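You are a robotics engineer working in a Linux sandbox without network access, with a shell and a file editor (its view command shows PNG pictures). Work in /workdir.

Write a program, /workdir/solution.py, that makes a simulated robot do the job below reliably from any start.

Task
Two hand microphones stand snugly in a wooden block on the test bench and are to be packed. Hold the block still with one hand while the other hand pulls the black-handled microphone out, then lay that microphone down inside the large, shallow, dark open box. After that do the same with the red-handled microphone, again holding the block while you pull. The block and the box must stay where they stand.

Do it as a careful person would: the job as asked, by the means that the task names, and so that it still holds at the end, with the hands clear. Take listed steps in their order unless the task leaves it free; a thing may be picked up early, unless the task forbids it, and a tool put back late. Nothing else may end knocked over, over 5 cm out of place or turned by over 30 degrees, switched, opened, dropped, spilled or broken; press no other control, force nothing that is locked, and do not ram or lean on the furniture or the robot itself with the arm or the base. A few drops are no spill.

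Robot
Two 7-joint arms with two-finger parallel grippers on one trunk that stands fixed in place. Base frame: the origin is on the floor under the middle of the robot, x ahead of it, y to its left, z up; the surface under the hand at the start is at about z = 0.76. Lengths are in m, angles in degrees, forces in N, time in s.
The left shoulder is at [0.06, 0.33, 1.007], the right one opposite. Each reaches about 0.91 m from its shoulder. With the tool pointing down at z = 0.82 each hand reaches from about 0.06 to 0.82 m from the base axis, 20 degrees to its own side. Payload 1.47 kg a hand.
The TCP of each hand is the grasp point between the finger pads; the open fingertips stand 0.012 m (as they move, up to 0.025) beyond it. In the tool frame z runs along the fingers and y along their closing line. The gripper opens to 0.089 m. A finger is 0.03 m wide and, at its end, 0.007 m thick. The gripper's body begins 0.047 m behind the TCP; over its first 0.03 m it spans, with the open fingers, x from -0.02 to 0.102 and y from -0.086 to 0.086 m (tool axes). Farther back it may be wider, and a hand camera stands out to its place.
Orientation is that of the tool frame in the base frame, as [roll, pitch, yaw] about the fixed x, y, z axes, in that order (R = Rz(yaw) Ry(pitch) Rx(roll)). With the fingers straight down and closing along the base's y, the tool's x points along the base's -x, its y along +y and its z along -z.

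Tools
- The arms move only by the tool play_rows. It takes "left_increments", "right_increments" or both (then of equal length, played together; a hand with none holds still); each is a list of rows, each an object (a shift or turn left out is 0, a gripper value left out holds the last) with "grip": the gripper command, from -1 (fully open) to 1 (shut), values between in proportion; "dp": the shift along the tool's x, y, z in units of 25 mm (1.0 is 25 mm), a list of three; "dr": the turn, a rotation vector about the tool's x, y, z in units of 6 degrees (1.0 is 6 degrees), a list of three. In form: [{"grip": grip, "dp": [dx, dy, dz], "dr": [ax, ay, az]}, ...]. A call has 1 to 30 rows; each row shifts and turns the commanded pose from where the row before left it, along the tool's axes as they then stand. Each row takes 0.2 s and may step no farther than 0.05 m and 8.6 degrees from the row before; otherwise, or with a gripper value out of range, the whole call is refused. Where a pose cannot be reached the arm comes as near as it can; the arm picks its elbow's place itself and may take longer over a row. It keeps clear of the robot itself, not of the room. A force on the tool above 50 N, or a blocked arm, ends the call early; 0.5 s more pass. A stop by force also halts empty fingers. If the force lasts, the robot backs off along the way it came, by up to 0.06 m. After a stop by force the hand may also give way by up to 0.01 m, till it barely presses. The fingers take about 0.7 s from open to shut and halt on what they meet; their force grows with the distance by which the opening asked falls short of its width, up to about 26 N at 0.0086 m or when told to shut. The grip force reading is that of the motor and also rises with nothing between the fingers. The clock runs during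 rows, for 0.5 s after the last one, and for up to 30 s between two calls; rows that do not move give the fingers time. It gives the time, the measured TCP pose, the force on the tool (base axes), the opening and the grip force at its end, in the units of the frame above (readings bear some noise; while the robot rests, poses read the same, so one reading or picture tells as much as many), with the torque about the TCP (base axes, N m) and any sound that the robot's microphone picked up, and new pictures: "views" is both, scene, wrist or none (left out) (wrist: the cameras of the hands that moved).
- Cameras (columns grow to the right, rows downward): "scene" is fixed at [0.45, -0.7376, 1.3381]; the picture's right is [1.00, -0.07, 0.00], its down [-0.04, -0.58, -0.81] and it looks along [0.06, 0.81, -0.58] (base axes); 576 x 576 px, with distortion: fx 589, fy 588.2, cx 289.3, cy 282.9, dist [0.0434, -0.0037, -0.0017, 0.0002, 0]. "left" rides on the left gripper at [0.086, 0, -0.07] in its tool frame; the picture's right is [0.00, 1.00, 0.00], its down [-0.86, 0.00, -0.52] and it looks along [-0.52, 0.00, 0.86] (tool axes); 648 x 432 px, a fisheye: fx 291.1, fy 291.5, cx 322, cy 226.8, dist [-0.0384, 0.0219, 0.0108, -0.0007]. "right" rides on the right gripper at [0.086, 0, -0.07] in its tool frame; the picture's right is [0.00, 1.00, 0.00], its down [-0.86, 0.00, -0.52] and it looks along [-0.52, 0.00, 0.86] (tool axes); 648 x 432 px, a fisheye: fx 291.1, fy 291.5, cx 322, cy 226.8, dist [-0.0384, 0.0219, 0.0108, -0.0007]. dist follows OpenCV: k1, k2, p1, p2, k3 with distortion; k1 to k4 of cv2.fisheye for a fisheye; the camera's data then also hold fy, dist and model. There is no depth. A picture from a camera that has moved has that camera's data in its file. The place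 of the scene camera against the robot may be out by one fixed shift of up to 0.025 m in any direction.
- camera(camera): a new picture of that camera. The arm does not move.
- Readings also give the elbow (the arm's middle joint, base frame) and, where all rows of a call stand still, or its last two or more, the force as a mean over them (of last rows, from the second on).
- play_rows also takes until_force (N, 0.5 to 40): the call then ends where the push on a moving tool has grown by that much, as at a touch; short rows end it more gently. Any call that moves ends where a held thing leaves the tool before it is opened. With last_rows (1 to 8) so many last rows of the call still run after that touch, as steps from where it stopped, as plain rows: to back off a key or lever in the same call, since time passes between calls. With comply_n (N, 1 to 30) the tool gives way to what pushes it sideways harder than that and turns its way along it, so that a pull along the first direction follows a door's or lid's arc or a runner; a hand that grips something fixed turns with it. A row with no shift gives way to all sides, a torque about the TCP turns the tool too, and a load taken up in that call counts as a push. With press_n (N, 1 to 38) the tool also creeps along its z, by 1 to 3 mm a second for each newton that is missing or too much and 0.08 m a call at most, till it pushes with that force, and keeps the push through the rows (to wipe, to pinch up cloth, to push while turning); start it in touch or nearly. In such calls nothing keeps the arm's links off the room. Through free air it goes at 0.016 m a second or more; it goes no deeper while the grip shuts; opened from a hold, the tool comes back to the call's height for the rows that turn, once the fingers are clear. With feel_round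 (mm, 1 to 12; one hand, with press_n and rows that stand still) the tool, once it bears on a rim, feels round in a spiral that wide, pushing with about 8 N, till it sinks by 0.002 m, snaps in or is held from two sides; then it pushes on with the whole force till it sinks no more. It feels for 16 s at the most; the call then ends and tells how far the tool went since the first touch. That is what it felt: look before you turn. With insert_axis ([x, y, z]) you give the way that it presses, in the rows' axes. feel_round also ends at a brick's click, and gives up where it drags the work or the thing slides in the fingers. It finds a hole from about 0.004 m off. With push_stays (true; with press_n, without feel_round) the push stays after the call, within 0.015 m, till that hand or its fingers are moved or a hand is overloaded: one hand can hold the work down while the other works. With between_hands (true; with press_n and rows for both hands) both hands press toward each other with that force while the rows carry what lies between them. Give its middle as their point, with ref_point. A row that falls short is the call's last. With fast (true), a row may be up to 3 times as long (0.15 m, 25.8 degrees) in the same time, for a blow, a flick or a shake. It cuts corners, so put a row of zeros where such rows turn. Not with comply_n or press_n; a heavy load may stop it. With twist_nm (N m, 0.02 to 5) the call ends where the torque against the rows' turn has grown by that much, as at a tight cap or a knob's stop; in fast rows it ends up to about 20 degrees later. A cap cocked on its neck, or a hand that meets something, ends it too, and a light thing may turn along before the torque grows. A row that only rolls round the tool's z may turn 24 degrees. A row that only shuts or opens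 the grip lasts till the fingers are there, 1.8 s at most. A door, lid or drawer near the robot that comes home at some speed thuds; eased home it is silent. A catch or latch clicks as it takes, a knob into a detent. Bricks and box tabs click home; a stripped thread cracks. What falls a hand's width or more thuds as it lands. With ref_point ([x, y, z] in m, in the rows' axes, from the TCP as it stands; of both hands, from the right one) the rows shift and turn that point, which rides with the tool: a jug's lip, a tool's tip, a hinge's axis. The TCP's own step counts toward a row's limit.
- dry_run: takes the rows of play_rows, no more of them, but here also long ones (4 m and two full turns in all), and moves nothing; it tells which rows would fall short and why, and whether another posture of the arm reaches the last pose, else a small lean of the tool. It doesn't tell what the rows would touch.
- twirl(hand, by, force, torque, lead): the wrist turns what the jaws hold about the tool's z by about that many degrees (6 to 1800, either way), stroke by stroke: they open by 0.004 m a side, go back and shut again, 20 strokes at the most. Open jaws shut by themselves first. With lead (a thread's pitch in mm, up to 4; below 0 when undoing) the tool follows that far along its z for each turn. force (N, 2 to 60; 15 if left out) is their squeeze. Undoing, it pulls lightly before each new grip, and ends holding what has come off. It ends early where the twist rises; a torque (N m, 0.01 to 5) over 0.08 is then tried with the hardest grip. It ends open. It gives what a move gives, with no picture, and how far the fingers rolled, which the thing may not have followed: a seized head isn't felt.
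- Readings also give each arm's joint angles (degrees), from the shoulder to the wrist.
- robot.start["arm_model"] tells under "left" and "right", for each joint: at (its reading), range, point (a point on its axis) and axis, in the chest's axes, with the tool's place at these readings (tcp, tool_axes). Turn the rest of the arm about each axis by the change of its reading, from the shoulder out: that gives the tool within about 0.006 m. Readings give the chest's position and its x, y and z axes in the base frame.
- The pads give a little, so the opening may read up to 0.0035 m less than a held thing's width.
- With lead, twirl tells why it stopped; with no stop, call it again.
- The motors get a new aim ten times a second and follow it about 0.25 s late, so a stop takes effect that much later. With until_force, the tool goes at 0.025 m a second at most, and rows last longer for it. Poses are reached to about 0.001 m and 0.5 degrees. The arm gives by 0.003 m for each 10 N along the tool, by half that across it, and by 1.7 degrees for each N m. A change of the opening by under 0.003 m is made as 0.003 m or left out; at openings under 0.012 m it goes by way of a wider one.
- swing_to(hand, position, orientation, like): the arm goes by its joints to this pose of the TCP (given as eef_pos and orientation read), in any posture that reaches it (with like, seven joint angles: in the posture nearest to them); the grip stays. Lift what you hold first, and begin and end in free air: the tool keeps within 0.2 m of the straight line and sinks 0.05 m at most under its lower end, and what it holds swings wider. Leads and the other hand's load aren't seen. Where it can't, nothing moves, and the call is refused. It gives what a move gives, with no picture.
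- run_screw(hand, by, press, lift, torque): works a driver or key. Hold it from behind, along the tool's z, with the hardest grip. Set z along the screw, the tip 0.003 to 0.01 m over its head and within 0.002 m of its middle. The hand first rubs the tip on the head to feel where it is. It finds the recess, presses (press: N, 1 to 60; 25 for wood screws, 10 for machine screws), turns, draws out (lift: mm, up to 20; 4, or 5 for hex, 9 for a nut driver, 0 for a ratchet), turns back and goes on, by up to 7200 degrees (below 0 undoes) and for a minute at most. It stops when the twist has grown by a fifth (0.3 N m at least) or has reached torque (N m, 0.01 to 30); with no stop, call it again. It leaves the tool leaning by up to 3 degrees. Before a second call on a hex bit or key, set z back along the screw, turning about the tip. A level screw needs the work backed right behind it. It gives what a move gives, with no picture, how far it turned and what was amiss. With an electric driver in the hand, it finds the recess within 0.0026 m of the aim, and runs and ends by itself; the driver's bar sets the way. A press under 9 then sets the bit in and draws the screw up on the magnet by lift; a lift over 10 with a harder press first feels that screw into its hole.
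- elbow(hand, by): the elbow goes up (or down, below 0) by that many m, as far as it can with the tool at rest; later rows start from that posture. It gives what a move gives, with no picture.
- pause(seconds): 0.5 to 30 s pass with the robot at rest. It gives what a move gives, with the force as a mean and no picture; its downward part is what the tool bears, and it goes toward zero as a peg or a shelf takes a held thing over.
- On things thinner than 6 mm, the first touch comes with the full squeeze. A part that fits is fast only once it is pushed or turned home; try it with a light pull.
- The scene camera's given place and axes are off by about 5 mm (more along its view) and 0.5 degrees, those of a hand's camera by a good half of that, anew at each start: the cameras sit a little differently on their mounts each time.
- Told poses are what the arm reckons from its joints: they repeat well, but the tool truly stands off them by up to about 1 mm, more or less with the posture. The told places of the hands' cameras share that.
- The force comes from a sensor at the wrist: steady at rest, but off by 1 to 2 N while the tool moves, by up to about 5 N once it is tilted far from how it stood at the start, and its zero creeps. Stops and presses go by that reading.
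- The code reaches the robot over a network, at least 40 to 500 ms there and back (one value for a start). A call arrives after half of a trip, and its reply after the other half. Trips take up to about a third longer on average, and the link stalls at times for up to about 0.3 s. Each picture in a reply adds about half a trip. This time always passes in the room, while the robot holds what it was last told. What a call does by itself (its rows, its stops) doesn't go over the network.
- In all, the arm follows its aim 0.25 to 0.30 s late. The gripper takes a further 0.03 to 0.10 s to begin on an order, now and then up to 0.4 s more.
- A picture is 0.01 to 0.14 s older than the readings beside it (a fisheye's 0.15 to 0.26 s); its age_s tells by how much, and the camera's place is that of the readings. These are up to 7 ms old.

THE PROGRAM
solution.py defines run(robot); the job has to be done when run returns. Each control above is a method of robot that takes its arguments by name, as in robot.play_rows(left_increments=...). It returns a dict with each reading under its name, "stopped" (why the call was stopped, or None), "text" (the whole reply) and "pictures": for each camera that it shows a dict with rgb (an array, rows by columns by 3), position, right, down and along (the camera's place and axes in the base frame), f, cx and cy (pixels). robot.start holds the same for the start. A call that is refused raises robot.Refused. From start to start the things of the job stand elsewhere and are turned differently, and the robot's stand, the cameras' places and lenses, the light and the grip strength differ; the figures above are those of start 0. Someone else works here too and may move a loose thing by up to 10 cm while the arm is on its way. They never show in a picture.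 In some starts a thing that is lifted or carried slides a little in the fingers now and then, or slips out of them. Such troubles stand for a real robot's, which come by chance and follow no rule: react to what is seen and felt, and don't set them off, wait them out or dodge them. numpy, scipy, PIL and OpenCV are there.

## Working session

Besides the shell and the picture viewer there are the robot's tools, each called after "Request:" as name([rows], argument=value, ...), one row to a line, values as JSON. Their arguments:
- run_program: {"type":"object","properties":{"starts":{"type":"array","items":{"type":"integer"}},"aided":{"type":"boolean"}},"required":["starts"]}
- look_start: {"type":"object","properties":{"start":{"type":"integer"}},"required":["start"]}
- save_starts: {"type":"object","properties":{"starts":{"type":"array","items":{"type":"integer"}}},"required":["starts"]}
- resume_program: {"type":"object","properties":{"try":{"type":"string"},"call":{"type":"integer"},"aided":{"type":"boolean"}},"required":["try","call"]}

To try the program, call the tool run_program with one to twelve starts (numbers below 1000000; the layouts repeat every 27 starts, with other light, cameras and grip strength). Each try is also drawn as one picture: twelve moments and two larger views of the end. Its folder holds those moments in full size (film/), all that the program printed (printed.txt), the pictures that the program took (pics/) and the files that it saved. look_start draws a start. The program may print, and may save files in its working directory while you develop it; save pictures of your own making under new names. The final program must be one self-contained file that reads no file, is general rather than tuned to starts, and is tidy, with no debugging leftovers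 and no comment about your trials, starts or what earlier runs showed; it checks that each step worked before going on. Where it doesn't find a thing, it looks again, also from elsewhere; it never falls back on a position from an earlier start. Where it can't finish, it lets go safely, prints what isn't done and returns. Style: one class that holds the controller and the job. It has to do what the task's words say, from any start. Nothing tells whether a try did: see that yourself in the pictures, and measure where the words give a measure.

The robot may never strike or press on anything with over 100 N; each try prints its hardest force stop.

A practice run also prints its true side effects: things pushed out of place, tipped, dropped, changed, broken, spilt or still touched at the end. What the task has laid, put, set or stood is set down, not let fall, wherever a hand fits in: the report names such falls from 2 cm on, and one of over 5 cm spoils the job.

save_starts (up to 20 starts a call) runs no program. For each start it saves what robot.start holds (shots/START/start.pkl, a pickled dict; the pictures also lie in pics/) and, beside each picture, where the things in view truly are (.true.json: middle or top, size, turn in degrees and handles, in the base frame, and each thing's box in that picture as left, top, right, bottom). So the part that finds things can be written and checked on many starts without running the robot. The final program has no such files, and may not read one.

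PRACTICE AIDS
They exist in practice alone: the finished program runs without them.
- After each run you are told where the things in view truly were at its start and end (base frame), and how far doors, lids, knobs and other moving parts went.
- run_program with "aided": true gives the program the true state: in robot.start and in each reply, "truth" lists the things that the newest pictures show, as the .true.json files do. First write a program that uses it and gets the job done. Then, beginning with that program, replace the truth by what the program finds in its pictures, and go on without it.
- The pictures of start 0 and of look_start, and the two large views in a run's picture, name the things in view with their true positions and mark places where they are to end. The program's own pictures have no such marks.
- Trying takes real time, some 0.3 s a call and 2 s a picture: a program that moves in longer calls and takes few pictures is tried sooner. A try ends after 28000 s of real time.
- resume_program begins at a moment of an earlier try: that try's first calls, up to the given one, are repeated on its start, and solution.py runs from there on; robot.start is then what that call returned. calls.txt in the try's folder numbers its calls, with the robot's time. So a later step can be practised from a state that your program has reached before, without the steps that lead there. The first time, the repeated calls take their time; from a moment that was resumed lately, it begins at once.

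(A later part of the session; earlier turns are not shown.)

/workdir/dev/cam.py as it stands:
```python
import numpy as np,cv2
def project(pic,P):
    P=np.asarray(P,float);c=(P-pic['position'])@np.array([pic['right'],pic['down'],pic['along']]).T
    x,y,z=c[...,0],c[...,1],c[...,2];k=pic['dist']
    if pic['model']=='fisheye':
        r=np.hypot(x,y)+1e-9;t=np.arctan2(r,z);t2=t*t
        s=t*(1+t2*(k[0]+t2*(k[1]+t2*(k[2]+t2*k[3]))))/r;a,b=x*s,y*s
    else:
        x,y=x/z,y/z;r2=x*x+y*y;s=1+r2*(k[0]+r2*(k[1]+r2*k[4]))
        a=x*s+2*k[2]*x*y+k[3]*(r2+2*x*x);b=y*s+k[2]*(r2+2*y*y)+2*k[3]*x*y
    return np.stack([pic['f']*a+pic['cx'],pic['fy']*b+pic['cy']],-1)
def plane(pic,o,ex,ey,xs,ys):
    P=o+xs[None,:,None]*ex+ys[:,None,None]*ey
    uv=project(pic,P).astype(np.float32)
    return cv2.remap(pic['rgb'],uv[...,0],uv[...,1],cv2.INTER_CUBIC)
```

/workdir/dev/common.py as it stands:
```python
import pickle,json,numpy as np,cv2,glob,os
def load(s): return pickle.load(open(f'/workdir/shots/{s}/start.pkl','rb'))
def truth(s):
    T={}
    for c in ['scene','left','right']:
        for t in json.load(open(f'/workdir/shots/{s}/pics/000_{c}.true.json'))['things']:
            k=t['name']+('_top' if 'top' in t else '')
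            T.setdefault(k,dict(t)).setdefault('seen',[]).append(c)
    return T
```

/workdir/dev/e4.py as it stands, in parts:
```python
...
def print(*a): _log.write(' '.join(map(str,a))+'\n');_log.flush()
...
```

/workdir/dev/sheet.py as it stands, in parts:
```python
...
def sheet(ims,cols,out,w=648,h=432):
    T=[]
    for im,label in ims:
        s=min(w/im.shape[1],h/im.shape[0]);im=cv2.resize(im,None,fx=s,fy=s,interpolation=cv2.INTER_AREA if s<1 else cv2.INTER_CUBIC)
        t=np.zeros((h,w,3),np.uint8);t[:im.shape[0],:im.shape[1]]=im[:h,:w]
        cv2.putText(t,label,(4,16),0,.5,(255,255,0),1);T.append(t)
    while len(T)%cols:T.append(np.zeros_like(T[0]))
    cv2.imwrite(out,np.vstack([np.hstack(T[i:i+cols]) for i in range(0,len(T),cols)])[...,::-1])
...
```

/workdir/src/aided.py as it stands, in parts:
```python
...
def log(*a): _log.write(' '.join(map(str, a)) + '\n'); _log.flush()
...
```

Request:
run_program(starts=[54,56,57,61,67,71,73,75,77,78,79,80], aided=true)

```text
start 54: the program ran to its end; ended at 114 s after 64 calls; force stops 0; side effects: none; picture: runs/008_start54/film.png
truly, at the start (base frame, m): microphone block middle [0.785, 0.106, 0.79], turned -75.0 degrees; black hand microphone middle [0.777, 0.135, 0.857], turned -75.0 degrees; flat gift box top [0.466, -0.19, 0.763], turned -138.0 degrees; red hand microphone middle [0.793, 0.077, 0.857], turned -75.0 degrees; flat gift box middle [0.466, -0.19, 0.778], turned -138.0 degrees; blue AA cell middle [0.652, -0.239, 0.767], turned -100.0 degrees
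truly, at the end (base frame, m): microphone block middle [0.784, 0.105, 0.79], turned -75.0 degrees; black hand microphone middle [0.492, -0.22, 0.783], turned -47.0 degrees; flat gift box top [0.466, -0.19, 0.763], turned -138.0 degrees; red hand microphone middle [0.438, -0.162, 0.783], turned -48.0 degrees; flat gift box middle [0.466, -0.19, 0.778], turned -138.0 degrees; blue AA cell middle [0.652, -0.239, 0.767], turned -100.0 degrees; record button middle [0.965, 0.065, 0.805], slid to -0.0 (shut 0.0, open 0.002); recorder power switch middle [0.982, 0.088, 0.806], turned to -12.0 degrees (shut -12.0, open 12.0); stop button middle [0.95, 0.045, 0.805], slid to -0.0 (shut 0.0, open 0.002); erase button middle [0.934, 0.024, 0.805], slid to -0.0 (shut 0.0, open 0.002); clear adapter pack middle [0.594, -0.346, 0.768], turned -144.0 degrees; copy button middle [0.851, -0.032, 0.799], slid to -0.0 (shut 0.0, open 0.002); backup drive power switch middle [0.887, -0.026, 0.8], turned to -12.0 degrees (shut -12.0, open 12.0); green AA cell middle [0.711, -0.194, 0.767], turned -121.0 degrees; sponge middle [0.513, -0.428, 0.776]; orange AA cell middle [0.679, -0.304, 0.767], turned -140.0 degrees
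truly, parts that move: recorder power switch turns from -12 (shut) to 12 (open) degrees: -12 at the start, -12 to -12 on the way, -12 at the end; record button slides from 0 (shut) to 2 (open) mm: -0 at the start, -0 to -0 on the way, -0 at the end; stop button slides from 0 (shut) to 2 (open) mm: -0 at the start, -0 to -0 on the way, -0 at the end; erase button slides from 0 (shut) to 2 (open) mm: -0 at the start, -0 to -0 on the way, -0 at the end; copy button slides from 0 (shut) to 2 (open) mm: -0 at the start, -0 to -0 on the way, -0 at the end; backup drive power switch turns from -12 (shut) to 12 (open) degrees: -12 at the start, -12 to -12 on the way, -12 at the end; level meter power button slides from 0 (shut) to 2 (open) mm: -0 at the start, -0 to -0 on the way, -0 at the end; cell tester cradle spring contact slides from 0 (shut) to 5 (open) mm: -0 at the start, -0 to -0 on the way, -0 at the end

start 56: the program ran to its end; ended at 126 s after 64 calls; force stops 0; side effects: none; picture: runs/008_start56/film.png
truly, at the start (base frame, m): microphone block middle [0.82, 0.071, 0.79], turned -75.0 degrees; black hand microphone middle [0.812, 0.1, 0.857], turned -75.0 degrees; flat gift box top [0.567, -0.102, 0.763], turned 42.0 degrees; red hand microphone middle [0.828, 0.042, 0.857], turned -75.0 degrees; flat gift box middle [0.567, -0.102, 0.778], turned 42.0 degrees; blue AA cell middle [0.687, -0.274, 0.767], turned -100.0 degrees; clear adapter pack middle [0.629, -0.382, 0.768], turned -144.0 degrees; sponge middle [0.548, -0.463, 0.776]; orange AA cell middle [0.714, -0.339, 0.767], turned -140.0 degrees; green AA cell middle [0.746, -0.23, 0.767], turned -121.0 degrees; white AA cell middle [0.75, -0.29, 0.767], turned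 -157.0 degrees
truly, at the end (base frame, m): microphone block middle [0.82, 0.07, 0.79], turned -75.0 degrees; black hand microphone middle [0.594, -0.133, 0.783], turned -48.0 degrees; flat gift box top [0.567, -0.102, 0.763], turned 42.0 degrees; red hand microphone middle [0.541, -0.074, 0.783], turned -48.0 degrees; flat gift box middle [0.567, -0.102, 0.778], turned 42.0 degrees; record button middle [1.001, 0.03, 0.805], slid to -0.0 (shut 0.0, open 0.002); recorder power switch middle [1.018, 0.052, 0.806], turned to -12.0 degrees (shut -12.0, open 12.0); stop button middle [0.985, 0.009, 0.805], slid to -0.0 (shut 0.0, open 0.002); erase button middle [0.969, -0.011, 0.805], slid to -0.0 (shut 0.0, open 0.002); copy button middle [0.886, -0.067, 0.799], slid to -0.0 (shut 0.0, open 0.002); blue AA cell middle [0.687, -0.274, 0.767], turned -100.0 degrees; backup drive power switch middle [0.922, -0.061, 0.8], turned to -12.0 degrees (shut -12.0, open 12.0); green AA cell middle [0.746, -0.23, 0.767], turned -121.0 degrees; card backup drive middle [0.898, -0.085, 0.778], turned -146.0 degrees; field recorder middle [1.02, -0.002, 0.781], turned -127.0 degrees; red memory card middle [0.908, -0.1, 0.795], turned -146.0 degrees
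truly, parts that move: recorder power switch turns from -12 (shut) to 12 (open) degrees: -12 at the start, -12 to -12 on the way, -12 at the end; record button slides from 0 (shut) to 2 (open) mm: -0 at the start, -0 to -0 on the way, -0 at the end; stop button slides from 0 (shut) to 2 (open) mm: -0 at the start, -0 to -0 on the way, -0 at the end; erase button slides from 0 (shut) to 2 (open) mm: -0 at the start, -0 to -0 on the way, -0 at the end; copy button slides from 0 (shut) to 2 (open) mm: -0 at the start, -0 to -0 on the way, -0 at the end; backup drive power switch turns from -12 (shut) to 12 (open) degrees: -12 at the start, -12 to -12 on the way, -12 at the end; cell test button slides from 0 (shut) to 2 (open) mm: -0 at the start, -0 to -0 on the way, -0 at the end; level meter power button slides from 0 (shut) to 2 (open) mm: -0 at the start, -0 to -0 on the way, -0 at the end

start 57: the program ran to its end; ended at 102 s after 64 calls; force stops 0; side effects: none; picture: runs/008_start57/film.png
truly, at the start (base frame, m): microphone block middle [0.785, 0.036, 0.79], turned -75.0 degrees; black hand microphone middle [0.777, 0.064, 0.857], turned -75.0 degrees; flat gift box top [0.545, -0.15, 0.763], turned 52.0 degrees; red hand microphone middle [0.793, 0.007, 0.857], turned -75.0 degrees; flat gift box middle [0.545, -0.15, 0.778], turned 52.0 degrees; blue AA cell middle [0.652, -0.31, 0.767], turned -100.0 degrees; clear adapter pack middle [0.594, -0.417, 0.768], turned -144.0 degrees; green AA cell middle [0.711, -0.265, 0.767], turned -121.0 degrees; orange AA cell middle [0.679, -0.375, 0.767], turned -140.0 degrees; sponge middle [0.513, -0.498, 0.776]; white AA cell middle [0.714, -0.325, 0.767], turned -157.0 degrees
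truly, at the end (base frame, m): microphone block middle [0.787, 0.035, 0.79], turned -75.0 degrees; black hand microphone middle [0.575, -0.177, 0.783], turned -39.0 degrees; flat gift box top [0.545, -0.15, 0.763], turned 52.0 degrees; red hand microphone middle [0.513, -0.128, 0.783], turned -38.0 degrees; flat gift box middle [0.545, -0.15, 0.778], turned 52.0 degrees; record button middle [0.965, -0.005, 0.805], slid to -0.0 (shut 0.0, open 0.002); recorder power switch middle [0.982, 0.017, 0.806], turned to -12.0 degrees (shut -12.0, open 12.0); blue AA cell middle [0.652, -0.31, 0.767], turned -100.0 degrees; stop button middle [0.95, -0.026, 0.805], slid to -0.0 (shut 0.0, open 0.002); erase button middle [0.934, -0.047, 0.805], slid to -0.0 (shut 0.0, open 0.002); green AA cell middle [0.711, -0.265, 0.767], turned -121.0 degrees; copy button middle [0.851, -0.103, 0.799], slid to -0.0 (shut 0.0, open 0.002); backup drive power switch middle [0.887, -0.097, 0.8], turned to -12.0 degrees (shut -12.0, open 12.0); cell tester cradle spring contact middle [0.798, -0.203, 0.79], slid to -0.0 (shut 0.0, open 0.005); cell test button middle [0.782, -0.236, 0.785], slid to -0.0 (shut 0.0, open 0.002); white AA cell middle [0.714, -0.325, 0.767], turned -157.0 degrees
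truly, parts that move: recorder power switch turns from -12 (shut) to 12 (open) degrees: -12 at the start, -12 to -12 on the way, -12 at the end; erase button slides from 0 (shut) to 2 (open) mm: -0 at the start, -0 to -0 on the way, -0 at the end; backup drive power switch turns from -12 (shut) to 12 (open) degrees: -12 at the start, -12 to -12 on the way, -12 at the end; cell test button slides from 0 (shut) to 2 (open) mm: -0 at the start, -0 to -0 on the way, -0 at the end; record button slides from 0 (shut) to 2 (open) mm: -0 at the start, -0 to -0 on the way, -0 at the end; stop button slides from 0 (shut) to 2 (open) mm: -0 at the start, -0 to -0 on the way, -0 at the end; copy button slides from 0 (shut) to 2 (open) mm: -0 at the start, -0 to -0 on the way, -0 at the end; level meter power button slides from 0 (shut) to 2 (open) mm: -0 at the start, -0 to -0 on the way, -0 at the end

start 61: the program ran to its end; ended at 102 s after 64 calls; force stops 0; side effects: none; picture: runs/008_start61/film.png
truly, at the start (base frame, m): microphone block middle [0.785, 0.177, 0.79], turned -75.0 degrees; black hand microphone middle [0.777, 0.206, 0.857], turned -75.0 degrees; flat gift box top [0.479, -0.085, 0.763], turned 44.0 degrees; red hand microphone middle [0.793, 0.148, 0.857], turned -75.0 degrees; flat gift box middle [0.479, -0.085, 0.778], turned 44.0 degrees; blue AA cell middle [0.652, -0.168, 0.767], turned -100.0 degrees; clear adapter pack middle [0.594, -0.276, 0.768], turned -144.0 degrees; sponge middle [0.513, -0.357, 0.776]
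truly, at the end (base frame, m): microphone block middle [0.786, 0.177, 0.79], turned -75.0 degrees; black hand microphone middle [0.507, -0.115, 0.783], turned -45.0 degrees; flat gift box top [0.479, -0.085, 0.763], turned 44.0 degrees; red hand microphone middle [0.451, -0.057, 0.783], turned -46.0 degrees; flat gift box middle [0.479, -0.085, 0.778], turned 44.0 degrees; blue AA cell middle [0.652, -0.168, 0.767], turned -100.0 degrees; record button middle [0.965, 0.136, 0.805], slid to -0.0 (shut 0.0, open 0.002); recorder power switch middle [0.982, 0.158, 0.806], turned to -12.0 degrees (shut -12.0, open 12.0); stop button middle [0.95, 0.115, 0.805], slid to -0.0 (shut 0.0, open 0.002); erase button middle [0.934, 0.095, 0.805], slid to -0.0 (shut 0.0, open 0.002); copy button middle [0.851, 0.039, 0.799], slid to -0.0 (shut 0.0, open 0.002); green AA cell middle [0.711, -0.124, 0.767], turned -121.0 degrees; backup drive power switch middle [0.887, 0.045, 0.8], turned to -12.0 degrees (shut -12.0, open 12.0); clear adapter pack middle [0.594, -0.276, 0.768], turned -144.0 degrees; orange AA cell middle [0.679, -0.233, 0.767], turned -140.0 degrees; white AA cell middle [0.714, -0.184, 0.767], turned -157.0 degrees
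truly, parts that move: recorder power switch turns from -12 (shut) to 12 (open) degrees: -12 at the start, -12 to -12 on the way, -12 at the end; record button slides from 0 (shut) to 2 (open) mm: -0 at the start, -0 to -0 on the way, -0 at the end; stop button slides from 0 (shut) to 2 (open) mm: -0 at the start, -0 to -0 on the way, -0 at the end; erase button slides from 0 (shut) to 2 (open) mm: -0 at the start, -0 to -0 on the way, -0 at the end; copy button slides from 0 (shut) to 2 (open) mm: -0 at the start, -0 to -0 on the way, -0 at the end; backup drive power switch turns from -12 (shut) to 12 (open) degrees: -12 at the start, -12 to -12 on the way, -12 at the end; level meter power button slides from 0 (shut) to 2 (open) mm: -0 at the start, -0 to -0 on the way, -0 at the end; cell tester cradle spring contact slides from 0 (shut) to 5 (open) mm: -0 at the start, -0 to -0 on the way, -0 at the end

start 67: the program ran to its end; ended at 104 s after 65 calls; force stops 0; side effects: none; picture: runs/008_start67/film.png
truly, at the start (base frame, m): microphone block middle [0.82, 0.141, 0.79], turned -75.0 degrees; black hand microphone middle [0.812, 0.17, 0.857], turned -75.0 degrees; flat gift box top [0.586, -0.045, 0.763], turned 51.0 degrees; red hand microphone middle [0.828, 0.112, 0.857], turned -75.0 degrees; flat gift box middle [0.586, -0.045, 0.778], turned 51.0 degrees
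truly, at the end (base frame, m): microphone block middle [0.821, 0.141, 0.79], turned -75.0 degrees; black hand microphone middle [0.617, -0.07, 0.783], turned 140.0 degrees; flat gift box top [0.586, -0.045, 0.763], turned 51.0 degrees; red hand microphone middle [0.555, -0.019, 0.783], turned -40.0 degrees; flat gift box middle [0.586, -0.045, 0.778], turned 51.0 degrees; record button middle [1.001, 0.101, 0.805], slid to -0.0 (shut 0.0, open 0.002); blue AA cell middle [0.687, -0.204, 0.767], turned -100.0 degrees; recorder power switch middle [1.018, 0.123, 0.806], turned to -12.0 degrees (shut -12.0, open 12.0); stop button middle [0.985, 0.08, 0.805], slid to -0.0 (shut 0.0, open 0.002); erase button middle [0.969, 0.059, 0.805], slid to -0.0 (shut 0.0, open 0.002); copy button middle [0.886, 0.003, 0.799], slid to -0.0 (shut 0.0, open 0.002); green AA cell middle [0.746, -0.159, 0.767], turned -121.0 degrees; backup drive power switch middle [0.922, 0.009, 0.8], turned to -12.0 degrees (shut -12.0, open 12.0); card backup drive middle [0.898, -0.014, 0.778], turned -146.0 degrees; white AA cell middle [0.75, -0.219, 0.767], turned -157.0 degrees; field recorder middle [1.02, 0.069, 0.781], turned -127.0 degrees
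truly, parts that move: recorder power switch turns from -12 (shut) to 12 (open) degrees: -12 at the start, -12 to -12 on the way, -12 at the end; record button slides from 0 (shut) to 2 (open) mm: -0 at the start, -0 to -0 on the way, -0 at the end; stop button slides from 0 (shut) to 2 (open) mm: -0 at the start, -0 to -0 on the way, -0 at the end; erase button slides from 0 (shut) to 2 (open) mm: -0 at the start, -0 to -0 on the way, -0 at the end; copy button slides from 0 (shut) to 2 (open) mm: -0 at the start, -0 to -0 on the way, -0 at the end; backup drive power switch turns from -12 (shut) to 12 (open) degrees: -12 at the start, -12 to -12 on the way, -12 at the end; level meter power button slides from 0 (shut) to 2 (open) mm: -0 at the start, -0 to -0 on the way, -0 at the end; cell tester cradle spring contact slides from 0 (shut) to 5 (open) mm: -0 at the start, -0 to -0 on the way, -0 at the end

start 71: the program ran to its end; ended at 113 s after 64 calls; force stops 0; side effects: none; picture: runs/008_start71/film.png
truly, at the start (base frame, m): microphone block middle [0.82, 0.071, 0.79], turned -75.0 degrees; black hand microphone middle [0.812, 0.1, 0.857], turned -75.0 degrees; flat gift box top [0.403, -0.31, 0.763], turned -143.0 degrees; red hand microphone middle [0.828, 0.042, 0.857], turned -75.0 degrees; flat gift box middle [0.403, -0.31, 0.778], turned -143.0 degrees
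truly, at the end (base frame, m): microphone block middle [0.821, 0.07, 0.79], turned -75.0 degrees; black hand microphone middle [0.428, -0.342, 0.783], turned -53.0 degrees; flat gift box top [0.403, -0.31, 0.763], turned -143.0 degrees; red hand microphone middle [0.372, -0.284, 0.783], turned -53.0 degrees; flat gift box middle [0.403, -0.31, 0.778], turned -143.0 degrees; record button middle [1.001, 0.03, 0.805], slid to -0.0 (shut 0.0, open 0.002); recorder power switch middle [1.018, 0.052, 0.806], turned to -12.0 degrees (shut -12.0, open 12.0); stop button middle [0.985, 0.009, 0.805], slid to -0.0 (shut 0.0, open 0.002); sponge middle [0.548, -0.463, 0.776]; erase button middle [0.969, -0.012, 0.805], slid to -0.0 (shut 0.0, open 0.002); copy button middle [0.886, -0.067, 0.799], slid to -0.0 (shut 0.0, open 0.002); backup drive power switch middle [0.922, -0.062, 0.8], turned to -12.0 degrees (shut -12.0, open 12.0); clear adapter pack middle [0.629, -0.382, 0.768], turned -144.0 degrees; card backup drive middle [0.898, -0.085, 0.778], turned -146.0 degrees; field recorder middle [1.02, -0.002, 0.781], turned -127.0 degrees; blue AA cell middle [0.687, -0.274, 0.767], turned -100.0 degrees
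truly, parts that move: recorder power switch turns from -12 (shut) to 12 (open) degrees: -12 at the start, -12 to -12 on the way, -12 at the end; record button slides from 0 (shut) to 2 (open) mm: -0 at the start, -0 to -0 on the way, -0 at the end; stop button slides from 0 (shut) to 2 (open) mm: -0 at the start, -0 to -0 on the way, -0 at the end; erase button slides from 0 (shut) to 2 (open) mm: -0 at the start, -0 to -0 on the way, -0 at the end; copy button slides from 0 (shut) to 2 (open) mm: -0 at the start, -0 to -0 on the way, -0 at the end; backup drive power switch turns from -12 (shut) to 12 (open) degrees: -12 at the start, -12 to -12 on the way, -12 at the end; level meter power button slides from 0 (shut) to 2 (open) mm: -0 at the start, -0 to -0 on the way, -0 at the end; cell test button slides from 0 (shut) to 2 (open) mm: -0 at the start, -0 to -0 on the way, -0 at the end

start 73: the program ran to its end; ended at 117 s after 66 calls; force stops 0; side effects: none; picture: runs/008_start73/film.png
truly, at the start (base frame, m): microphone block middle [0.785, 0.106, 0.79], turned -75.0 degrees; black hand microphone middle [0.777, 0.135, 0.857], turned -75.0 degrees; flat gift box top [0.565, -0.004, 0.763], turned -133.0 degrees; red hand microphone middle [0.793, 0.077, 0.857], turned -75.0 degrees; flat gift box middle [0.565, -0.004, 0.778], turned -133.0 degrees; blue AA cell middle [0.652, -0.239, 0.767], turned -100.0 degrees; green AA cell middle [0.711, -0.194, 0.767], turned -121.0 degrees; clear adapter pack middle [0.594, -0.346, 0.768], turned -144.0 degrees; orange AA cell middle [0.679, -0.304, 0.767], turned -140.0 degrees; white AA cell middle [0.714, -0.255, 0.767], turned -157.0 degrees; sponge middle [0.513, -0.428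, 0.776]; cell test button middle [0.782, -0.165, 0.785], slid to -0.0 (shut 0.0, open 0.002); cell tester cradle spring contact middle [0.798, -0.132, 0.79], slid to -0.0 (shut 0.0, open 0.005); cell tester middle [0.806, -0.163, 0.776], turned -125.0 degrees
truly, at the end (base frame, m): microphone block middle [0.785, 0.106, 0.79], turned -75.0 degrees; black hand microphone middle [0.595, -0.031, 0.783], turned 137.0 degrees; flat gift box top [0.565, -0.004, 0.763], turned -133.0 degrees; red hand microphone middle [0.536, 0.024, 0.783], turned 138.0 degrees; flat gift box middle [0.565, -0.004, 0.778], turned -133.0 degrees; record button middle [0.965, 0.065, 0.805], slid to -0.0 (shut 0.0, open 0.002); recorder power switch middle [0.982, 0.087, 0.806], turned to -12.0 degrees (shut -12.0, open 12.0); stop button middle [0.95, 0.045, 0.805], slid to -0.0 (shut 0.0, open 0.002); erase button middle [0.934, 0.024, 0.805], slid to -0.0 (shut 0.0, open 0.002); copy button middle [0.851, -0.032, 0.799], slid to -0.0 (shut 0.0, open 0.002); backup drive power switch middle [0.887, -0.026, 0.8], turned to -12.0 degrees (shut -12.0, open 12.0); green AA cell middle [0.711, -0.194, 0.767], turned -121.0 degrees; blue AA cell middle [0.652, -0.239, 0.767], turned -100.0 degrees; cell tester cradle spring contact middle [0.798, -0.132, 0.79], slid to -0.0 (shut 0.0, open 0.005); card backup drive middle [0.863, -0.049, 0.778], turned -146.0 degrees; cell test button middle [0.782, -0.165, 0.785], slid to -0.0 (shut 0.0, open 0.002)
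truly, parts that move: cell test button slides from 0 (shut) to 2 (open) mm: -0 at the start, -0 to -0 on the way, -0 at the end; cell tester cradle spring contact slides from 0 (shut) to 5 (open) mm: -0 at the start, -0 to -0 on the way, -0 at the end; recorder power switch turns from -12 (shut) to 12 (open) degrees: -12 at the start, -12 to -12 on the way, -12 at the end; record button slides from 0 (shut) to 2 (open) mm: -0 at the start, -0 to -0 on the way, -0 at the end; stop button slides from 0 (shut) to 2 (open) mm: -0 at the start, -0 to -0 on the way, -0 at the end; erase button slides from 0 (shut) to 2 (open) mm: -0 at the start, -0 to -0 on the way, -0 at the end; copy button slides from 0 (shut) to 2 (open) mm: -0 at the start, -0 to -0 on the way, -0 at the end; backup drive power switch turns from -12 (shut) to 12 (open) degrees: -12 at the start, -12 to -12 on the way, -12 at the end

start 75: the program ran to its end; ended at 118 s after 64 calls; force stops 0; side effects: none; picture: runs/008_start75/film.png
truly, at the start (base frame, m): microphone block middle [0.785, 0.106, 0.79], turned -75.0 degrees; black hand microphone middle [0.777, 0.135, 0.857], turned -75.0 degrees; flat gift box top [0.578, -0.025, 0.763], turned 57.0 degrees; red hand microphone middle [0.793, 0.077, 0.857], turned -75.0 degrees; flat gift box middle [0.578, -0.025, 0.778], turned 57.0 degrees; blue AA cell middle [0.652, -0.239, 0.767], turned -100.0 degrees; clear adapter pack middle [0.594, -0.346, 0.768], turned -144.0 degrees; green AA cell middle [0.711, -0.194, 0.767], turned -121.0 degrees; orange AA cell middle [0.679, -0.304, 0.767], turned -140.0 degrees; white AA cell middle [0.714, -0.254, 0.767], turned -157.0 degrees; sponge middle [0.513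, -0.428, 0.776]; cell test button middle [0.782, -0.165, 0.785], slid to -0.0 (shut 0.0, open 0.002); cell tester cradle spring contact middle [0.798, -0.132, 0.79], slid to -0.0 (shut 0.0, open 0.005); cell tester middle [0.806, -0.162, 0.776], turned -125.0 degrees
truly, at the end (base frame, m): microphone block middle [0.785, 0.106, 0.79], turned -75.0 degrees; black hand microphone middle [0.613, -0.047, 0.783], turned 147.0 degrees; flat gift box top [0.578, -0.025, 0.763], turned 57.0 degrees; red hand microphone middle [0.545, -0.004, 0.783], turned 148.0 degrees; flat gift box middle [0.578, -0.025, 0.778], turned 57.0 degrees; record button middle [0.965, 0.065, 0.805], slid to -0.0 (shut 0.0, open 0.002); recorder power switch middle [0.982, 0.088, 0.806], turned to -12.0 degrees (shut -12.0, open 12.0); stop button middle [0.95, 0.045, 0.805], slid to -0.0 (shut 0.0, open 0.002); erase button middle [0.934, 0.024, 0.805], slid to -0.0 (shut 0.0, open 0.002); green AA cell middle [0.711, -0.194, 0.767], turned -121.0 degrees; blue AA cell middle [0.652, -0.239, 0.767], turned -100.0 degrees; copy button middle [0.851, -0.032, 0.799], slid to -0.0 (shut 0.0, open 0.002); backup drive power switch middle [0.887, -0.026, 0.8], turned to -12.0 degrees (shut -12.0, open 12.0); cell tester cradle spring contact middle [0.798, -0.132, 0.79], slid to -0.0 (shut 0.0, open 0.005); cell test button middle [0.782, -0.165, 0.785], slid to -0.0 (shut 0.0, open 0.002); card backup drive middle [0.863, -0.049, 0.778], turned -146.0 degrees
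truly, parts that move: cell test button slides from 0 (shut) to 2 (open) mm: -0 at the start, -0 to -0 on the way, -0 at the end; cell tester cradle spring contact slides from 0 (shut) to 5 (open) mm: -0 at the start, -0 to -0 on the way, -0 at the end; recorder power switch turns from -12 (shut) to 12 (open) degrees: -12 at the start, -12 to -12 on the way, -12 at the end; record button slides from 0 (shut) to 2 (open) mm: -0 at the start, -0 to -0 on the way, -0 at the end; stop button slides from 0 (shut) to 2 (open) mm: -0 at the start, -0 to -0 on the way, -0 at the end; erase button slides from 0 (shut) to 2 (open) mm: -0 at the start, -0 to -0 on the way, -0 at the end; copy button slides from 0 (shut) to 2 (open) mm: -0 at the start, -0 to -0 on the way, -0 at the end; backup drive power switch turns from -12 (shut) to 12 (open) degrees: -12 at the start, -12 to -12 on the way, -12 at the end

start 77: the program ran to its end; ended at 119 s after 64 calls; force stops 0; side effects: none; picture: runs/008_start77/film.png
truly, at the start (base frame, m): microphone block middle [0.785, 0.177, 0.79], turned -75.0 degrees; black hand microphone middle [0.777, 0.206, 0.857], turned -75.0 degrees; flat gift box top [0.463, -0.067, 0.763], turned -123.0 degrees; red hand microphone middle [0.793, 0.148, 0.857], turned -75.0 degrees; flat gift box middle [0.463, -0.067, 0.778], turned -123.0 degrees; sponge middle [0.513, -0.357, 0.776]; clear adapter pack middle [0.594, -0.276, 0.768], turned -144.0 degrees; blue AA cell middle [0.652, -0.168, 0.767], turned -100.0 degrees
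truly, at the end (base frame, m): microphone block middle [0.785, 0.177, 0.79], turned -75.0 degrees; black hand microphone middle [0.497, -0.088, 0.783], turned -32.0 degrees; flat gift box top [0.463, -0.067, 0.763], turned -123.0 degrees; red hand microphone middle [0.429, -0.045, 0.783], turned -33.0 degrees; flat gift box middle [0.463, -0.067, 0.778], turned -123.0 degrees; record button middle [0.965, 0.136, 0.805], slid to -0.0 (shut 0.0, open 0.002); recorder power switch middle [0.982, 0.158, 0.806], turned to -12.0 degrees (shut -12.0, open 12.0); stop button middle [0.95, 0.115, 0.805], slid to -0.0 (shut 0.0, open 0.002); erase button middle [0.934, 0.095, 0.805], slid to -0.0 (shut 0.0, open 0.002); copy button middle [0.851, 0.039, 0.799], slid to -0.0 (shut 0.0, open 0.002); blue AA cell middle [0.652, -0.168, 0.767], turned -100.0 degrees; backup drive power switch middle [0.887, 0.045, 0.8], turned to -12.0 degrees (shut -12.0, open 12.0); green AA cell middle [0.711, -0.124, 0.767], turned -121.0 degrees; clear adapter pack middle [0.594, -0.276, 0.768], turned -144.0 degrees; card backup drive middle [0.863, 0.021, 0.778], turned -146.0 degrees; field recorder middle [0.984, 0.104, 0.781], turned -127.0 degrees
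truly, parts that move: recorder power switch turns from -12 (shut) to 12 (open) degrees: -12 at the start, -12 to -12 on the way, -12 at the end; record button slides from 0 (shut) to 2 (open) mm: -0 at the start, -0 to -0 on the way, -0 at the end; stop button slides from 0 (shut) to 2 (open) mm: -0 at the start, -0 to -0 on the way, -0 at the end; erase button slides from 0 (shut) to 2 (open) mm: -0 at the start, -0 to -0 on the way, -0 at the end; copy button slides from 0 (shut) to 2 (open) mm: -0 at the start, -0 to -0 on the way, -0 at the end; backup drive power switch turns from -12 (shut) to 12 (open) degrees: -12 at the start, -12 to -12 on the way, -12 at the end; cell tester cradle spring contact slides from 0 (shut) to 5 (open) mm: -0 at the start, -0 to -0 on the way, -0 at the end; cell test button slides from 0 (shut) to 2 (open) mm: -0 at the start, -0 to -0 on the way, -0 at the end

start 78: the program ran to its end; ended at 65 s after 58 calls; force stops 0; side effects: none; picture: runs/008_start78/film.png
truly, at the start (base frame, m): microphone block middle [0.856, 0.106, 0.79], turned -75.0 degrees; black hand microphone middle [0.848, 0.135, 0.857], turned -75.0 degrees; flat gift box top [0.538, -0.16, 0.763], turned -145.0 degrees; red hand microphone middle [0.863, 0.077, 0.857], turned -75.0 degrees; flat gift box middle [0.538, -0.16, 0.778], turned -145.0 degrees
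truly, at the end (base frame, m): microphone block middle [0.856, 0.106, 0.79], turned -75.0 degrees; black hand microphone middle [0.562, -0.186, 0.783], turned -147.0 degrees; flat gift box top [0.538, -0.16, 0.763], turned -145.0 degrees; red hand microphone middle [0.863, 0.077, 0.857], turned -75.0 degrees; flat gift box middle [0.538, -0.16, 0.778], turned -145.0 degrees; blue AA cell middle [0.723, -0.239, 0.767], turned -100.0 degrees; clear adapter pack middle [0.665, -0.346, 0.768], turned -144.0 degrees; sponge middle [0.583, -0.428, 0.776]; green AA cell middle [0.781, -0.194, 0.767], turned -121.0 degrees; orange AA cell middle [0.75, -0.304, 0.767], turned -140.0 degrees; white AA cell middle [0.785, -0.254, 0.767], turned -157.0 degrees; cell test button middle [0.853, -0.165, 0.785], slid to -0.0 (shut 0.0, open 0.002); cell tester cradle spring contact middle [0.868, -0.132, 0.79], slid to -0.0 (shut 0.0, open 0.005); cell tester middle [0.877, -0.162, 0.776], turned -125.0 degrees; spare XLR plug middle [0.73, -0.602, 0.773], turned 39.0 degrees; insulating tape middle [0.849, -0.325, 0.769], turned -135.0 degrees
truly, parts that move: copy button slides from 0 (shut) to 2 (open) mm: -0 at the start, -0 to -0 on the way, -0 at the end; cell tester cradle spring contact slides from 0 (shut) to 5 (open) mm: -0 at the start, -0 to -0 on the way, -0 at the end; cell test button slides from 0 (shut) to 2 (open) mm: -0 at the start, -0 to -0 on the way, -0 at the end; backup drive power switch turns from -12 (shut) to 12 (open) degrees: -12 at the start, -12 to -12 on the way, -12 at the end; erase button slides from 0 (shut) to 2 (open) mm: -0 at the start, -0 to -0 on the way, -0 at the end; stop button slides from 0 (shut) to 2 (open) mm: -0 at the start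, -0 to -0 on the way, -0 at the end; record button slides from 0 (shut) to 2 (open) mm: -0 at the start, -0 to -0 on the way, -0 at the end; recorder power switch turns from -12 (shut) to 12 (open) degrees: -12 at the start, -12 to -12 on the way, -12 at the end
FAILED the right arm finds no way to its next place

start 79: the program ran to its end; ended at 63 s after 59 calls; force stops 0; side effects: none; picture: runs/008_start79/film.png
truly, at the start (base frame, m): microphone block middle [0.856, 0.106, 0.79], turned -75.0 degrees; black hand microphone middle [0.848, 0.135, 0.857], turned -75.0 degrees; flat gift box top [0.421, -0.254, 0.763], turned -41.0 degrees; red hand microphone middle [0.863, 0.077, 0.857], turned -75.0 degrees; flat gift box middle [0.421, -0.254, 0.778], turned -41.0 degrees; sponge middle [0.583, -0.428, 0.776]; clear adapter pack middle [0.665, -0.346, 0.768], turned -144.0 degrees; blue AA cell middle [0.723, -0.239, 0.767], turned -100.0 degrees; orange AA cell middle [0.75, -0.304, 0.767], turned -140.0 degrees; green AA cell middle [0.781, -0.194, 0.767], turned -121.0 degrees; white AA cell middle [0.785, -0.254, 0.767], turned -157.0 degrees
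truly, at the end (base frame, m): microphone block middle [0.856, 0.106, 0.79], turned -75.0 degrees; black hand microphone middle [0.454, -0.214, 0.783], turned 136.0 degrees; flat gift box top [0.421, -0.254, 0.763], turned -41.0 degrees; red hand microphone middle [0.863, 0.077, 0.857], turned -75.0 degrees; flat gift box middle [0.421, -0.254, 0.778], turned -41.0 degrees; sponge middle [0.583, -0.428, 0.776]; clear adapter pack middle [0.665, -0.346, 0.768], turned -144.0 degrees; blue AA cell middle [0.723, -0.239, 0.767], turned -100.0 degrees; orange AA cell middle [0.75, -0.304, 0.767], turned -140.0 degrees; green AA cell middle [0.781, -0.194, 0.767], turned -121.0 degrees; white AA cell middle [0.785, -0.254, 0.767], turned -157.0 degrees; spare XLR plug middle [0.73, -0.602, 0.773], turned 39.0 degrees
truly, parts that move: copy button slides from 0 (shut) to 2 (open) mm: -0 at the start, -0 to -0 on the way, -0 at the end; cell test button slides from 0 (shut) to 2 (open) mm: -0 at the start, -0 to -0 on the way, -0 at the end; backup drive power switch turns from -12 (shut) to 12 (open) degrees: -12 at the start, -12 to -12 on the way, -12 at the end; erase button slides from 0 (shut) to 2 (open) mm: -0 at the start, -0 to -0 on the way, -0 at the end; stop button slides from 0 (shut) to 2 (open) mm: -0 at the start, -0 to -0 on the way, -0 at the end; record button slides from 0 (shut) to 2 (open) mm: -0 at the start, -0 to -0 on the way, -0 at the end; cell tester cradle spring contact slides from 0 (shut) to 5 (open) mm: -0 at the start, -0 to -0 on the way, -0 at the end; recorder power switch turns from -12 (shut) to 12 (open) degrees: -12 at the start, -12 to -12 on the way, -12 at the end
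FAILED the right arm finds no way to its next place

start 80: the program ran to its end; ended at 130 s after 64 calls; force stops 0; side effects: none; picture: runs/008_start80/film.png
truly, at the start (base frame, m): microphone block middle [0.785, 0.106, 0.79], turned -75.0 degrees; black hand microphone middle [0.777, 0.135, 0.857], turned -75.0 degrees; flat gift box top [0.446, -0.158, 0.763], turned 134.0 degrees; red hand microphone middle [0.793, 0.077, 0.857], turned -75.0 degrees; flat gift box middle [0.446, -0.158, 0.778], turned 134.0 degrees
truly, at the end (base frame, m): microphone block middle [0.785, 0.106, 0.79], turned -75.0 degrees; black hand microphone middle [0.474, -0.131, 0.783], turned -136.0 degrees; flat gift box top [0.446, -0.158, 0.763], turned 134.0 degrees; red hand microphone middle [0.417, -0.186, 0.783], turned -136.0 degrees; flat gift box middle [0.446, -0.158, 0.778], turned 134.0 degrees; clear adapter pack middle [0.594, -0.346, 0.768], turned -144.0 degrees; blue AA cell middle [0.652, -0.239, 0.767], turned -100.0 degrees; record button middle [0.965, 0.065, 0.805], slid to -0.0 (shut 0.0, open 0.002); recorder power switch middle [0.982, 0.088, 0.806], turned to -12.0 degrees (shut -12.0, open 12.0); stop button middle [0.95, 0.045, 0.805], slid to -0.0 (shut 0.0, open 0.002); sponge middle [0.513, -0.428, 0.776]; erase button middle [0.934, 0.024, 0.805], slid to -0.0 (shut 0.0, open 0.002); copy button middle [0.851, -0.032, 0.799], slid to -0.0 (shut 0.0, open 0.002); backup drive power switch middle [0.887, -0.026, 0.8], turned to -12.0 degrees (shut -12.0, open 12.0); orange AA cell middle [0.679, -0.304, 0.767], turned -140.0 degrees; green AA cell middle [0.711, -0.194, 0.767], turned -121.0 degrees
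truly, parts that move: recorder power switch turns from -12 (shut) to 12 (open) degrees: -12 at the start, -12 to -12 on the way, -12 at the end; record button slides from 0 (shut) to 2 (open) mm: -0 at the start, -0 to -0 on the way, -0 at the end; stop button slides from 0 (shut) to 2 (open) mm: -0 at the start, -0 to -0 on the way, -0 at the end; erase button slides from 0 (shut) to 2 (open) mm: -0 at the start, -0 to -0 on the way, -0 at the end; copy button slides from 0 (shut) to 2 (open) mm: -0 at the start, -0 to -0 on the way, -0 at the end; backup drive power switch turns from -12 (shut) to 12 (open) degrees: -12 at the start, -12 to -12 on the way, -12 at the end; level meter power button slides from 0 (shut) to 2 (open) mm: -0 at the start, -0 to -0 on the way, -0 at the end; cell tester cradle spring contact slides from 0 (shut) to 5 (open) mm: -0 at the start, -0 to -0 on the way, -0 at the end
```

```bash
cd /workdir; for d in runs/008_*; do echo "== $d"; grep -E '!!|#' $d/log.txt | cut -c1-200 | uniq -c | head -6; grep -E 'like' $d/log.txt | sed -E 's/.*off/off/' | tr '\n' ' '; echo; done; grep -vE 'picture' runs/008_start78/log.txt | grep -E '^t=' | sed -E 's/T=\[[^]]*\]//' | cut -c1-210 | tail -22
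```

```text
== runs/008_start54
      1 !!SLID red h [-0.0095  0.0596  0.0159 -0.0004] [-0.0087 -0.0007  0.017  -0.0001] t 85.8
off 1.4 off 2.1 off 0.7 off 2.0 
== runs/008_start56
      1 !!SLID red h [-0.0078  0.0593  0.016  -0.0002] [-0.0083  0.0006  0.0153 -0.0001] t 93.2
off 0.4 off 4.1 off 0.7 off 0.3 
== runs/008_start57
      1 !!SLID red h [-0.0079  0.0597  0.0163 -0.0001] [-0.0081  0.0011  0.0163  0.0004] t 75.5
off 0.7 off 4.9 off 0.5 off 0.9 
== runs/008_start61
      1 !!SLID red h [-0.0084  0.0599  0.0155 -0.    ] [-0.0082  0.      0.0159 -0.0001] t 75.4
off 1.3 off 1.4 off 0.2 off 3.5 
== runs/008_start67
      1 !!SLID red h [-0.012   0.0589  0.0068 -0.    ] [-0.0082  0.0005  0.0152 -0.0004] t 78.2
off 3.8 off 5.0 off 4.1 off 1.8 
== runs/008_start71
      1 !!SLID red h [-0.0078  0.0602  0.016  -0.0003] [-0.0083  0.0001  0.0166 -0.0003] t 82.5
      1 !!SLID red h [-0.0083  0.0001  0.0166 -0.0003] [-0.0158  0.0008  0.0189  0.0017] t 85.0
off 0.8 off 7.2 off 0.8 off 2.0 
== runs/008_start73
      1 !!SLID red h [-0.0087  0.0602  0.0153 -0.0002] [-0.008  -0.      0.0162 -0.0001] t 86.1
off 5.0 off 2.7 off 4.8 off 4.9 
== runs/008_start75
      1 !!SLID red h [-0.0081  0.0591  0.0163 -0.0002] [-0.0081 -0.0005  0.0159 -0.0001] t 87.1
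off 0.2 off 4.4 off 0.5 off 5.2 
== runs/008_start77
      1 !!SLID red h [-0.0081  0.0594  0.0171 -0.0005] [-0.0082  0.      0.0164 -0.0001] t 88.7
off 2.1 off 2.7 off 0.6 off 4.4 
== runs/008_start78
      1 !!SLID black [-0.0079 -0.0024  0.016   0.0007] [-0.0132 -0.0013  0.0153  0.0003] t 47.2
     20 !!REFUSED swing_to it found no way there; nothing moved
      1 !!FAILED Traceback (most recent call last):
off 1.6 off 3.3 off 5.5 
== runs/008_start79
     20 !!REFUSED swing_to it found no way there; nothing moved
      1 !!FAILED Traceback (most recent call last):
off 1.9 off 1.1 off 5.7 
== runs/008_start80
      1 !!SLID red h [-0.0079  0.0599  0.0161 -0.0002] [-0.0078  0.0003  0.0151 -0.0002] t 96.3
off 5.1 off 7.6 off 6.0 off 1.7 
t=16.9 play_rows pull/hold_block/touch right p=[0.8303, 0.0464, 0.844] F=[-0.7, -1.8, 1.8]  w=0.0 q=[-122.3, -94.6, 97.6, 56.8, 149.0, 36.5, -69.7] stopped in row 8 (right hand): the force on the tool changed b
t=19.1 play_rows pull/hold_block right p=[0.83, 0.0463, 0.8437] F=[0.2, -1.4, 11.5]  w=0.0 q=[-122.1, -94.9, 97.5, 57.0, 150.8, 36.1, -71.1] 
t=21.2 play_rows pull/move left p=[0.7966, 0.1877, 0.9013] F=[-0.3, -0.2, 0.8]  w=0.0887 q=[26.2, 44.5, -30.6, 89.2, 112.0, 50.4, -117.6] 
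t=22.7 play_rows pull/grip left p=[0.7958, 0.188, 0.901] F=[-0.4, 0.0, 0.2]  w=0.0472 q=[26.3, 44.3, -30.7, 89.5, 112.1, 50.4, -117.7] 
t=23.7 play_rows pull/move left p=[0.7959, 0.1869, 0.9006] F=[-0.6, -0.1, 0.5]  w=0.0472 q=[26.3, 44.4, -30.6, 89.3, 112.1, 50.3, -117.7] 
t=27.1 play_rows pull/move left p=[0.8399, 0.1424, 0.8707] F=[-0.7, 0.0, 0.2]  w=0.0472 q=[26.0, 56.9, -29.5, 73.2, 114.6, 46.9, -112.1] 
t=28.2 play_rows pull/grip left p=[0.8394, 0.1423, 0.8709] F=[-0.4, -0.3, 0.2]  w=0.0347 q=[26.1, 56.8, -29.5, 73.4, 114.7, 46.9, -112.3] 
t=30.7 play_rows pull/move left p=[0.841, 0.1435, 0.9359] F=[-0.5, -0.2, -2.1]  w=0.0347 q=[27.3, 51.0, -31.4, 74.0, 107.7, 46.4, -105.3] 
t=32.2 play_rows pull/move left p=[0.7837, 0.1991, 0.936] F=[-0.5, -0.2, -2.4]  w=0.0347 q=[28.1, 39.3, -33.7, 93.1, 109.2, 51.7, -115.4] 
t=33.7 play_rows leave_block right p=[0.83, 0.0457, 0.8636] F=[-0.6, -2.1, 1.0]  w=0.0 q=[-121.2, -93.0, 96.9, 58.9, 147.3, 37.8, -68.7] 
t=35.1 play_rows leave_block/move right p=[0.7703, 0.0038, 0.8977] F=[-0.5, -2.6, 1.0]  w=0.0 q=[-105.6, -86.2, 96.8, 88.6, 149.0, 49.8, -77.2] 
t=36.8 play_rows leave_block/grip right p=[0.7707, 0.004, 0.8975] F=[-0.6, -2.1, 0.9]  w=0.0887 q=[-105.7, -86.2, 96.8, 88.5, 148.9, 50.0, -77.3] 
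t=38.5 play_rows leave_block/rise/move right p=[0.7703, 0.0033, 1.0199] F=[-0.5, -2.2, 1.0]  w=0.0887 q=[-105.4, -77.2, 89.0, 87.7, 134.5, 53.7, -68.0] 
t=40.9 swing_to park/swing right p=[0.4196, -0.5001, 1.08] F=[-0.3, -0.5, 1.2]  w=0.0887 q=[-101.7, -62.0, 39.5, 142.2, 73.6, 85.1, -79.9] 
t=47.2 play_rows lay/move left p=[0.5478, -0.1978, 0.8943] F=[0.2, -0.1, -2.7]  w=0.0347 q=[71.3, 51.2, -31.8, 64.9, 4.8, 57.5, -92.9] 
t=49.5 play_rows lay/move left p=[0.5487, -0.1989, 0.8239] F=[0.2, 0.0, -2.6]  w=0.0347 q=[69.0, 55.0, -27.0, 68.4, 1.9, 49.3, -90.0] 
t=52.9 play_rows lay/touch left p=[0.5489, -0.199, 0.7929] F=[0.0, -0.1, -1.9]  w=0.0347 q=[66.7, 57.1, -23.2, 68.6, -1.6, 46.5, -87.4] stopped in row 14 (left hand): the force on the tool changed by as much as
t=54.2 play_rows lay/grip left p=[0.5489, -0.1991, 0.7929] F=[0.0, 0.1, 0.1]  w=0.052 q=[66.7, 57.1, -23.2, 68.6, -1.6, 46.5, -87.4] 
t=56.0 play_rows lay/move left p=[0.5493, -0.1982, 0.8934] F=[0.1, -0.2, -0.3]  w=0.052 q=[66.2, 49.4, -23.0, 64.8, -3.4, 57.3, -89.1] 
t=57.3 play_rows lay/grip left p=[0.5493, -0.1984, 0.8939] F=[-0.2, -0.1, 0.1]  w=0.0887 q=[66.3, 49.4, -23.0, 64.7, -3.4, 57.3, -89.1] 
t=59.4 play_rows lay/rise/move left p=[0.5157, -0.1616, 1.0198] F=[0.1, -0.1, -0.1]  w=0.0887 q=[70.9, 33.6, -26.1, 70.4, -5.7, 67.3, -91.4] 
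t=63.9 pause _run_module_as_main/_run_code right p=[0.4198, -0.5, 1.0799] F=[-0.5, -0.6, 1.2]  w=0.0887 q=[-101.6, -62.3, 39.5, 142.3, 73.6, 84.9, -79.3] 
```

```bash
cd /workdir; cat > dev/data.py <<'EOF'
import pickle,glob,os,sys,numpy as np
sys.path.insert(0,'/workdir/dev')
from common import load,truth
def T_of(things):
    T={}
    for t in things:
        if 'top' not in t: T[t['name']]=t
    return T
def xyyaw(t): return np.array([*t['centre'][:2],np.radians(t['yaw'])])
def starts(n=40):
    for s in range(n):
        S=load(s);T=truth(s)
        yield s,S,T
def run(d):
    "replies with pictures of a run, with the truth known up to then"
    K={}
    for f in sorted(glob.glob(d+'/o*.pkl')):
        o=pickle.load(open(f,'rb'));now=T_of(o.get('truth',[]));K.update(now)
        yield int(f[-6:-4]),o,dict(K),now
EOF
cat > dev/t_col.py <<'EOF'
from data import *
from cam import project
import cv2
from collections import defaultdict
np.set_printoptions(precision=2,suppress=True,linewidth=200)
D=defaultdict(list)
def samp(p,P):
    uv=project(p,np.array(P,float));im=cv2.GaussianBlur(p['rgb'].astype(np.float32),(0,0),.8)
    ok=(uv>2).all(1)&(uv[:,0]<im.shape[1]-2)&(uv[:,1]<im.shape[0]-2)
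    if not ok.all(): return None
    return np.median(im[uv[:,1].round().astype(int),uv[:,0].round().astype(int)],0)
for d in sorted(glob.glob('runs/008_*')):
    for i,o,K,now in run(d):
        if i not in (1,2,5): continue
        for c,p in o['pictures'].items():
            b=xyyaw(K['microphone block']);u=np.array([np.cos(b[2]),np.sin(b[2]),0]);n=np.cross([0,0,1],u);C=np.r_[b[:2],0];Z=np.array([0,0,1.])
            x=xyyaw(K['flat gift box']);B=np.r_[x[:2],.763]
            sets={'bench':[C+.76*Z+a*u+e*n for a,e in((.09,-.02),(.1,-.05),(.08,-.07),(-.09,.06),(-.04,.08),(.12,-.08))],
              'blocktop':[C+.82*Z+a*u+e*n for a,e in((-.05,-.027),(0,-.027),(.05,-.027),(-.053,0),(-.05,.027))],
              'box':[B+[a,e,0] for a in(-.04,0,.04) for e in (-.04,0,.04)]}
            v=p['position']-(C+.85*Z);v[2]=0;v/=np.linalg.norm(v)
            if c=='right' and i!=1 or i==1 and c=='right':
                sets['red']=[C+.03*u+z*Z+.013*v for z in(.83,.84,.85)];sets['black']=[C-.03*u+z*Z+.013*v for z in(.83,.84,.85)]
            sets['head']=[C-.03*u+.92*Z+[a,e,0] for a in(-.008,0,.008) for e in(-.008,0,.008)]
            for k,P in sets.items():
                if k=='box' and c!='left' : continue
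                if k=='box' and i!=1: continue
                s=samp(p,P)
                if s is not None: D[k].append(np.r_[np.log((s[0]+4)/(s[1]+4)),np.log((s[1]+4)/(s[2]+4)),s.mean()])
for s,S,T in starts():
    x=xyyaw(T['flat gift box']);B=np.r_[x[:2],.763]
    for c in('scene','right'):
        v=samp(S['pictures'][c],[B+[a,e,0] for a in(-.04,0,.04) for e in (-.04,0,.04)])
        if v is not None: D['box_'+c].append(np.r_[np.log((v[0]+4)/(v[1]+4)),np.log((v[1]+4)/(v[2]+4)),v.mean()])
    b=xyyaw(T['microphone block']);C=np.r_[b[:2],.76]
    v=samp(S['pictures']['scene'],[C+[a,e,0] for a,e in((-.08,-.1),(-.05,-.12),(.1,.15),(.12,.18),(.15,.22))]);D['bench_scene'].append(np.r_[np.log((v[0]+4)/(v[1]+4)),np.log((v[1]+4)/(v[2]+4)),v.mean()])
for k,v in D.items():
    v=np.array(v);print(k.ljust(12),len(v),*[np.percentile(v[:,j],[0,10,50,90,100]) for j in range(3)])
EOF
PYTHONPATH=dev python3 dev/t_col.py
python3 - <<'EOF'
import sys;sys.path.insert(0,'/workdir/dev')
from data import *;from sheet import sheet
ims=[]
for s in (54,61,67,71,78,80):
    for i,o,K,now in run(f'/workdir/runs/008_start{s}'):
        if i in(1,2):
            for c,p in o['pictures'].items(): ims.append((p['rgb'],f'{s} {i} {c}'))
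sheet(ims,3,'/workdir/view/sheet.png')
EOF
```

```text
Traceback (most recent call last):
  File "/workdir/dev/t_col.py", line 1, in <module>
    from data import *
  File "/workdir/dev/data.py", line 3, in <module>
    from common import load,truth
  File "/workdir/dev/common.py", line 1, in <module>
    import pickle,json,numpy as np,cv2,glob,os
ModuleNotFoundError: No module named 'cv2'
```

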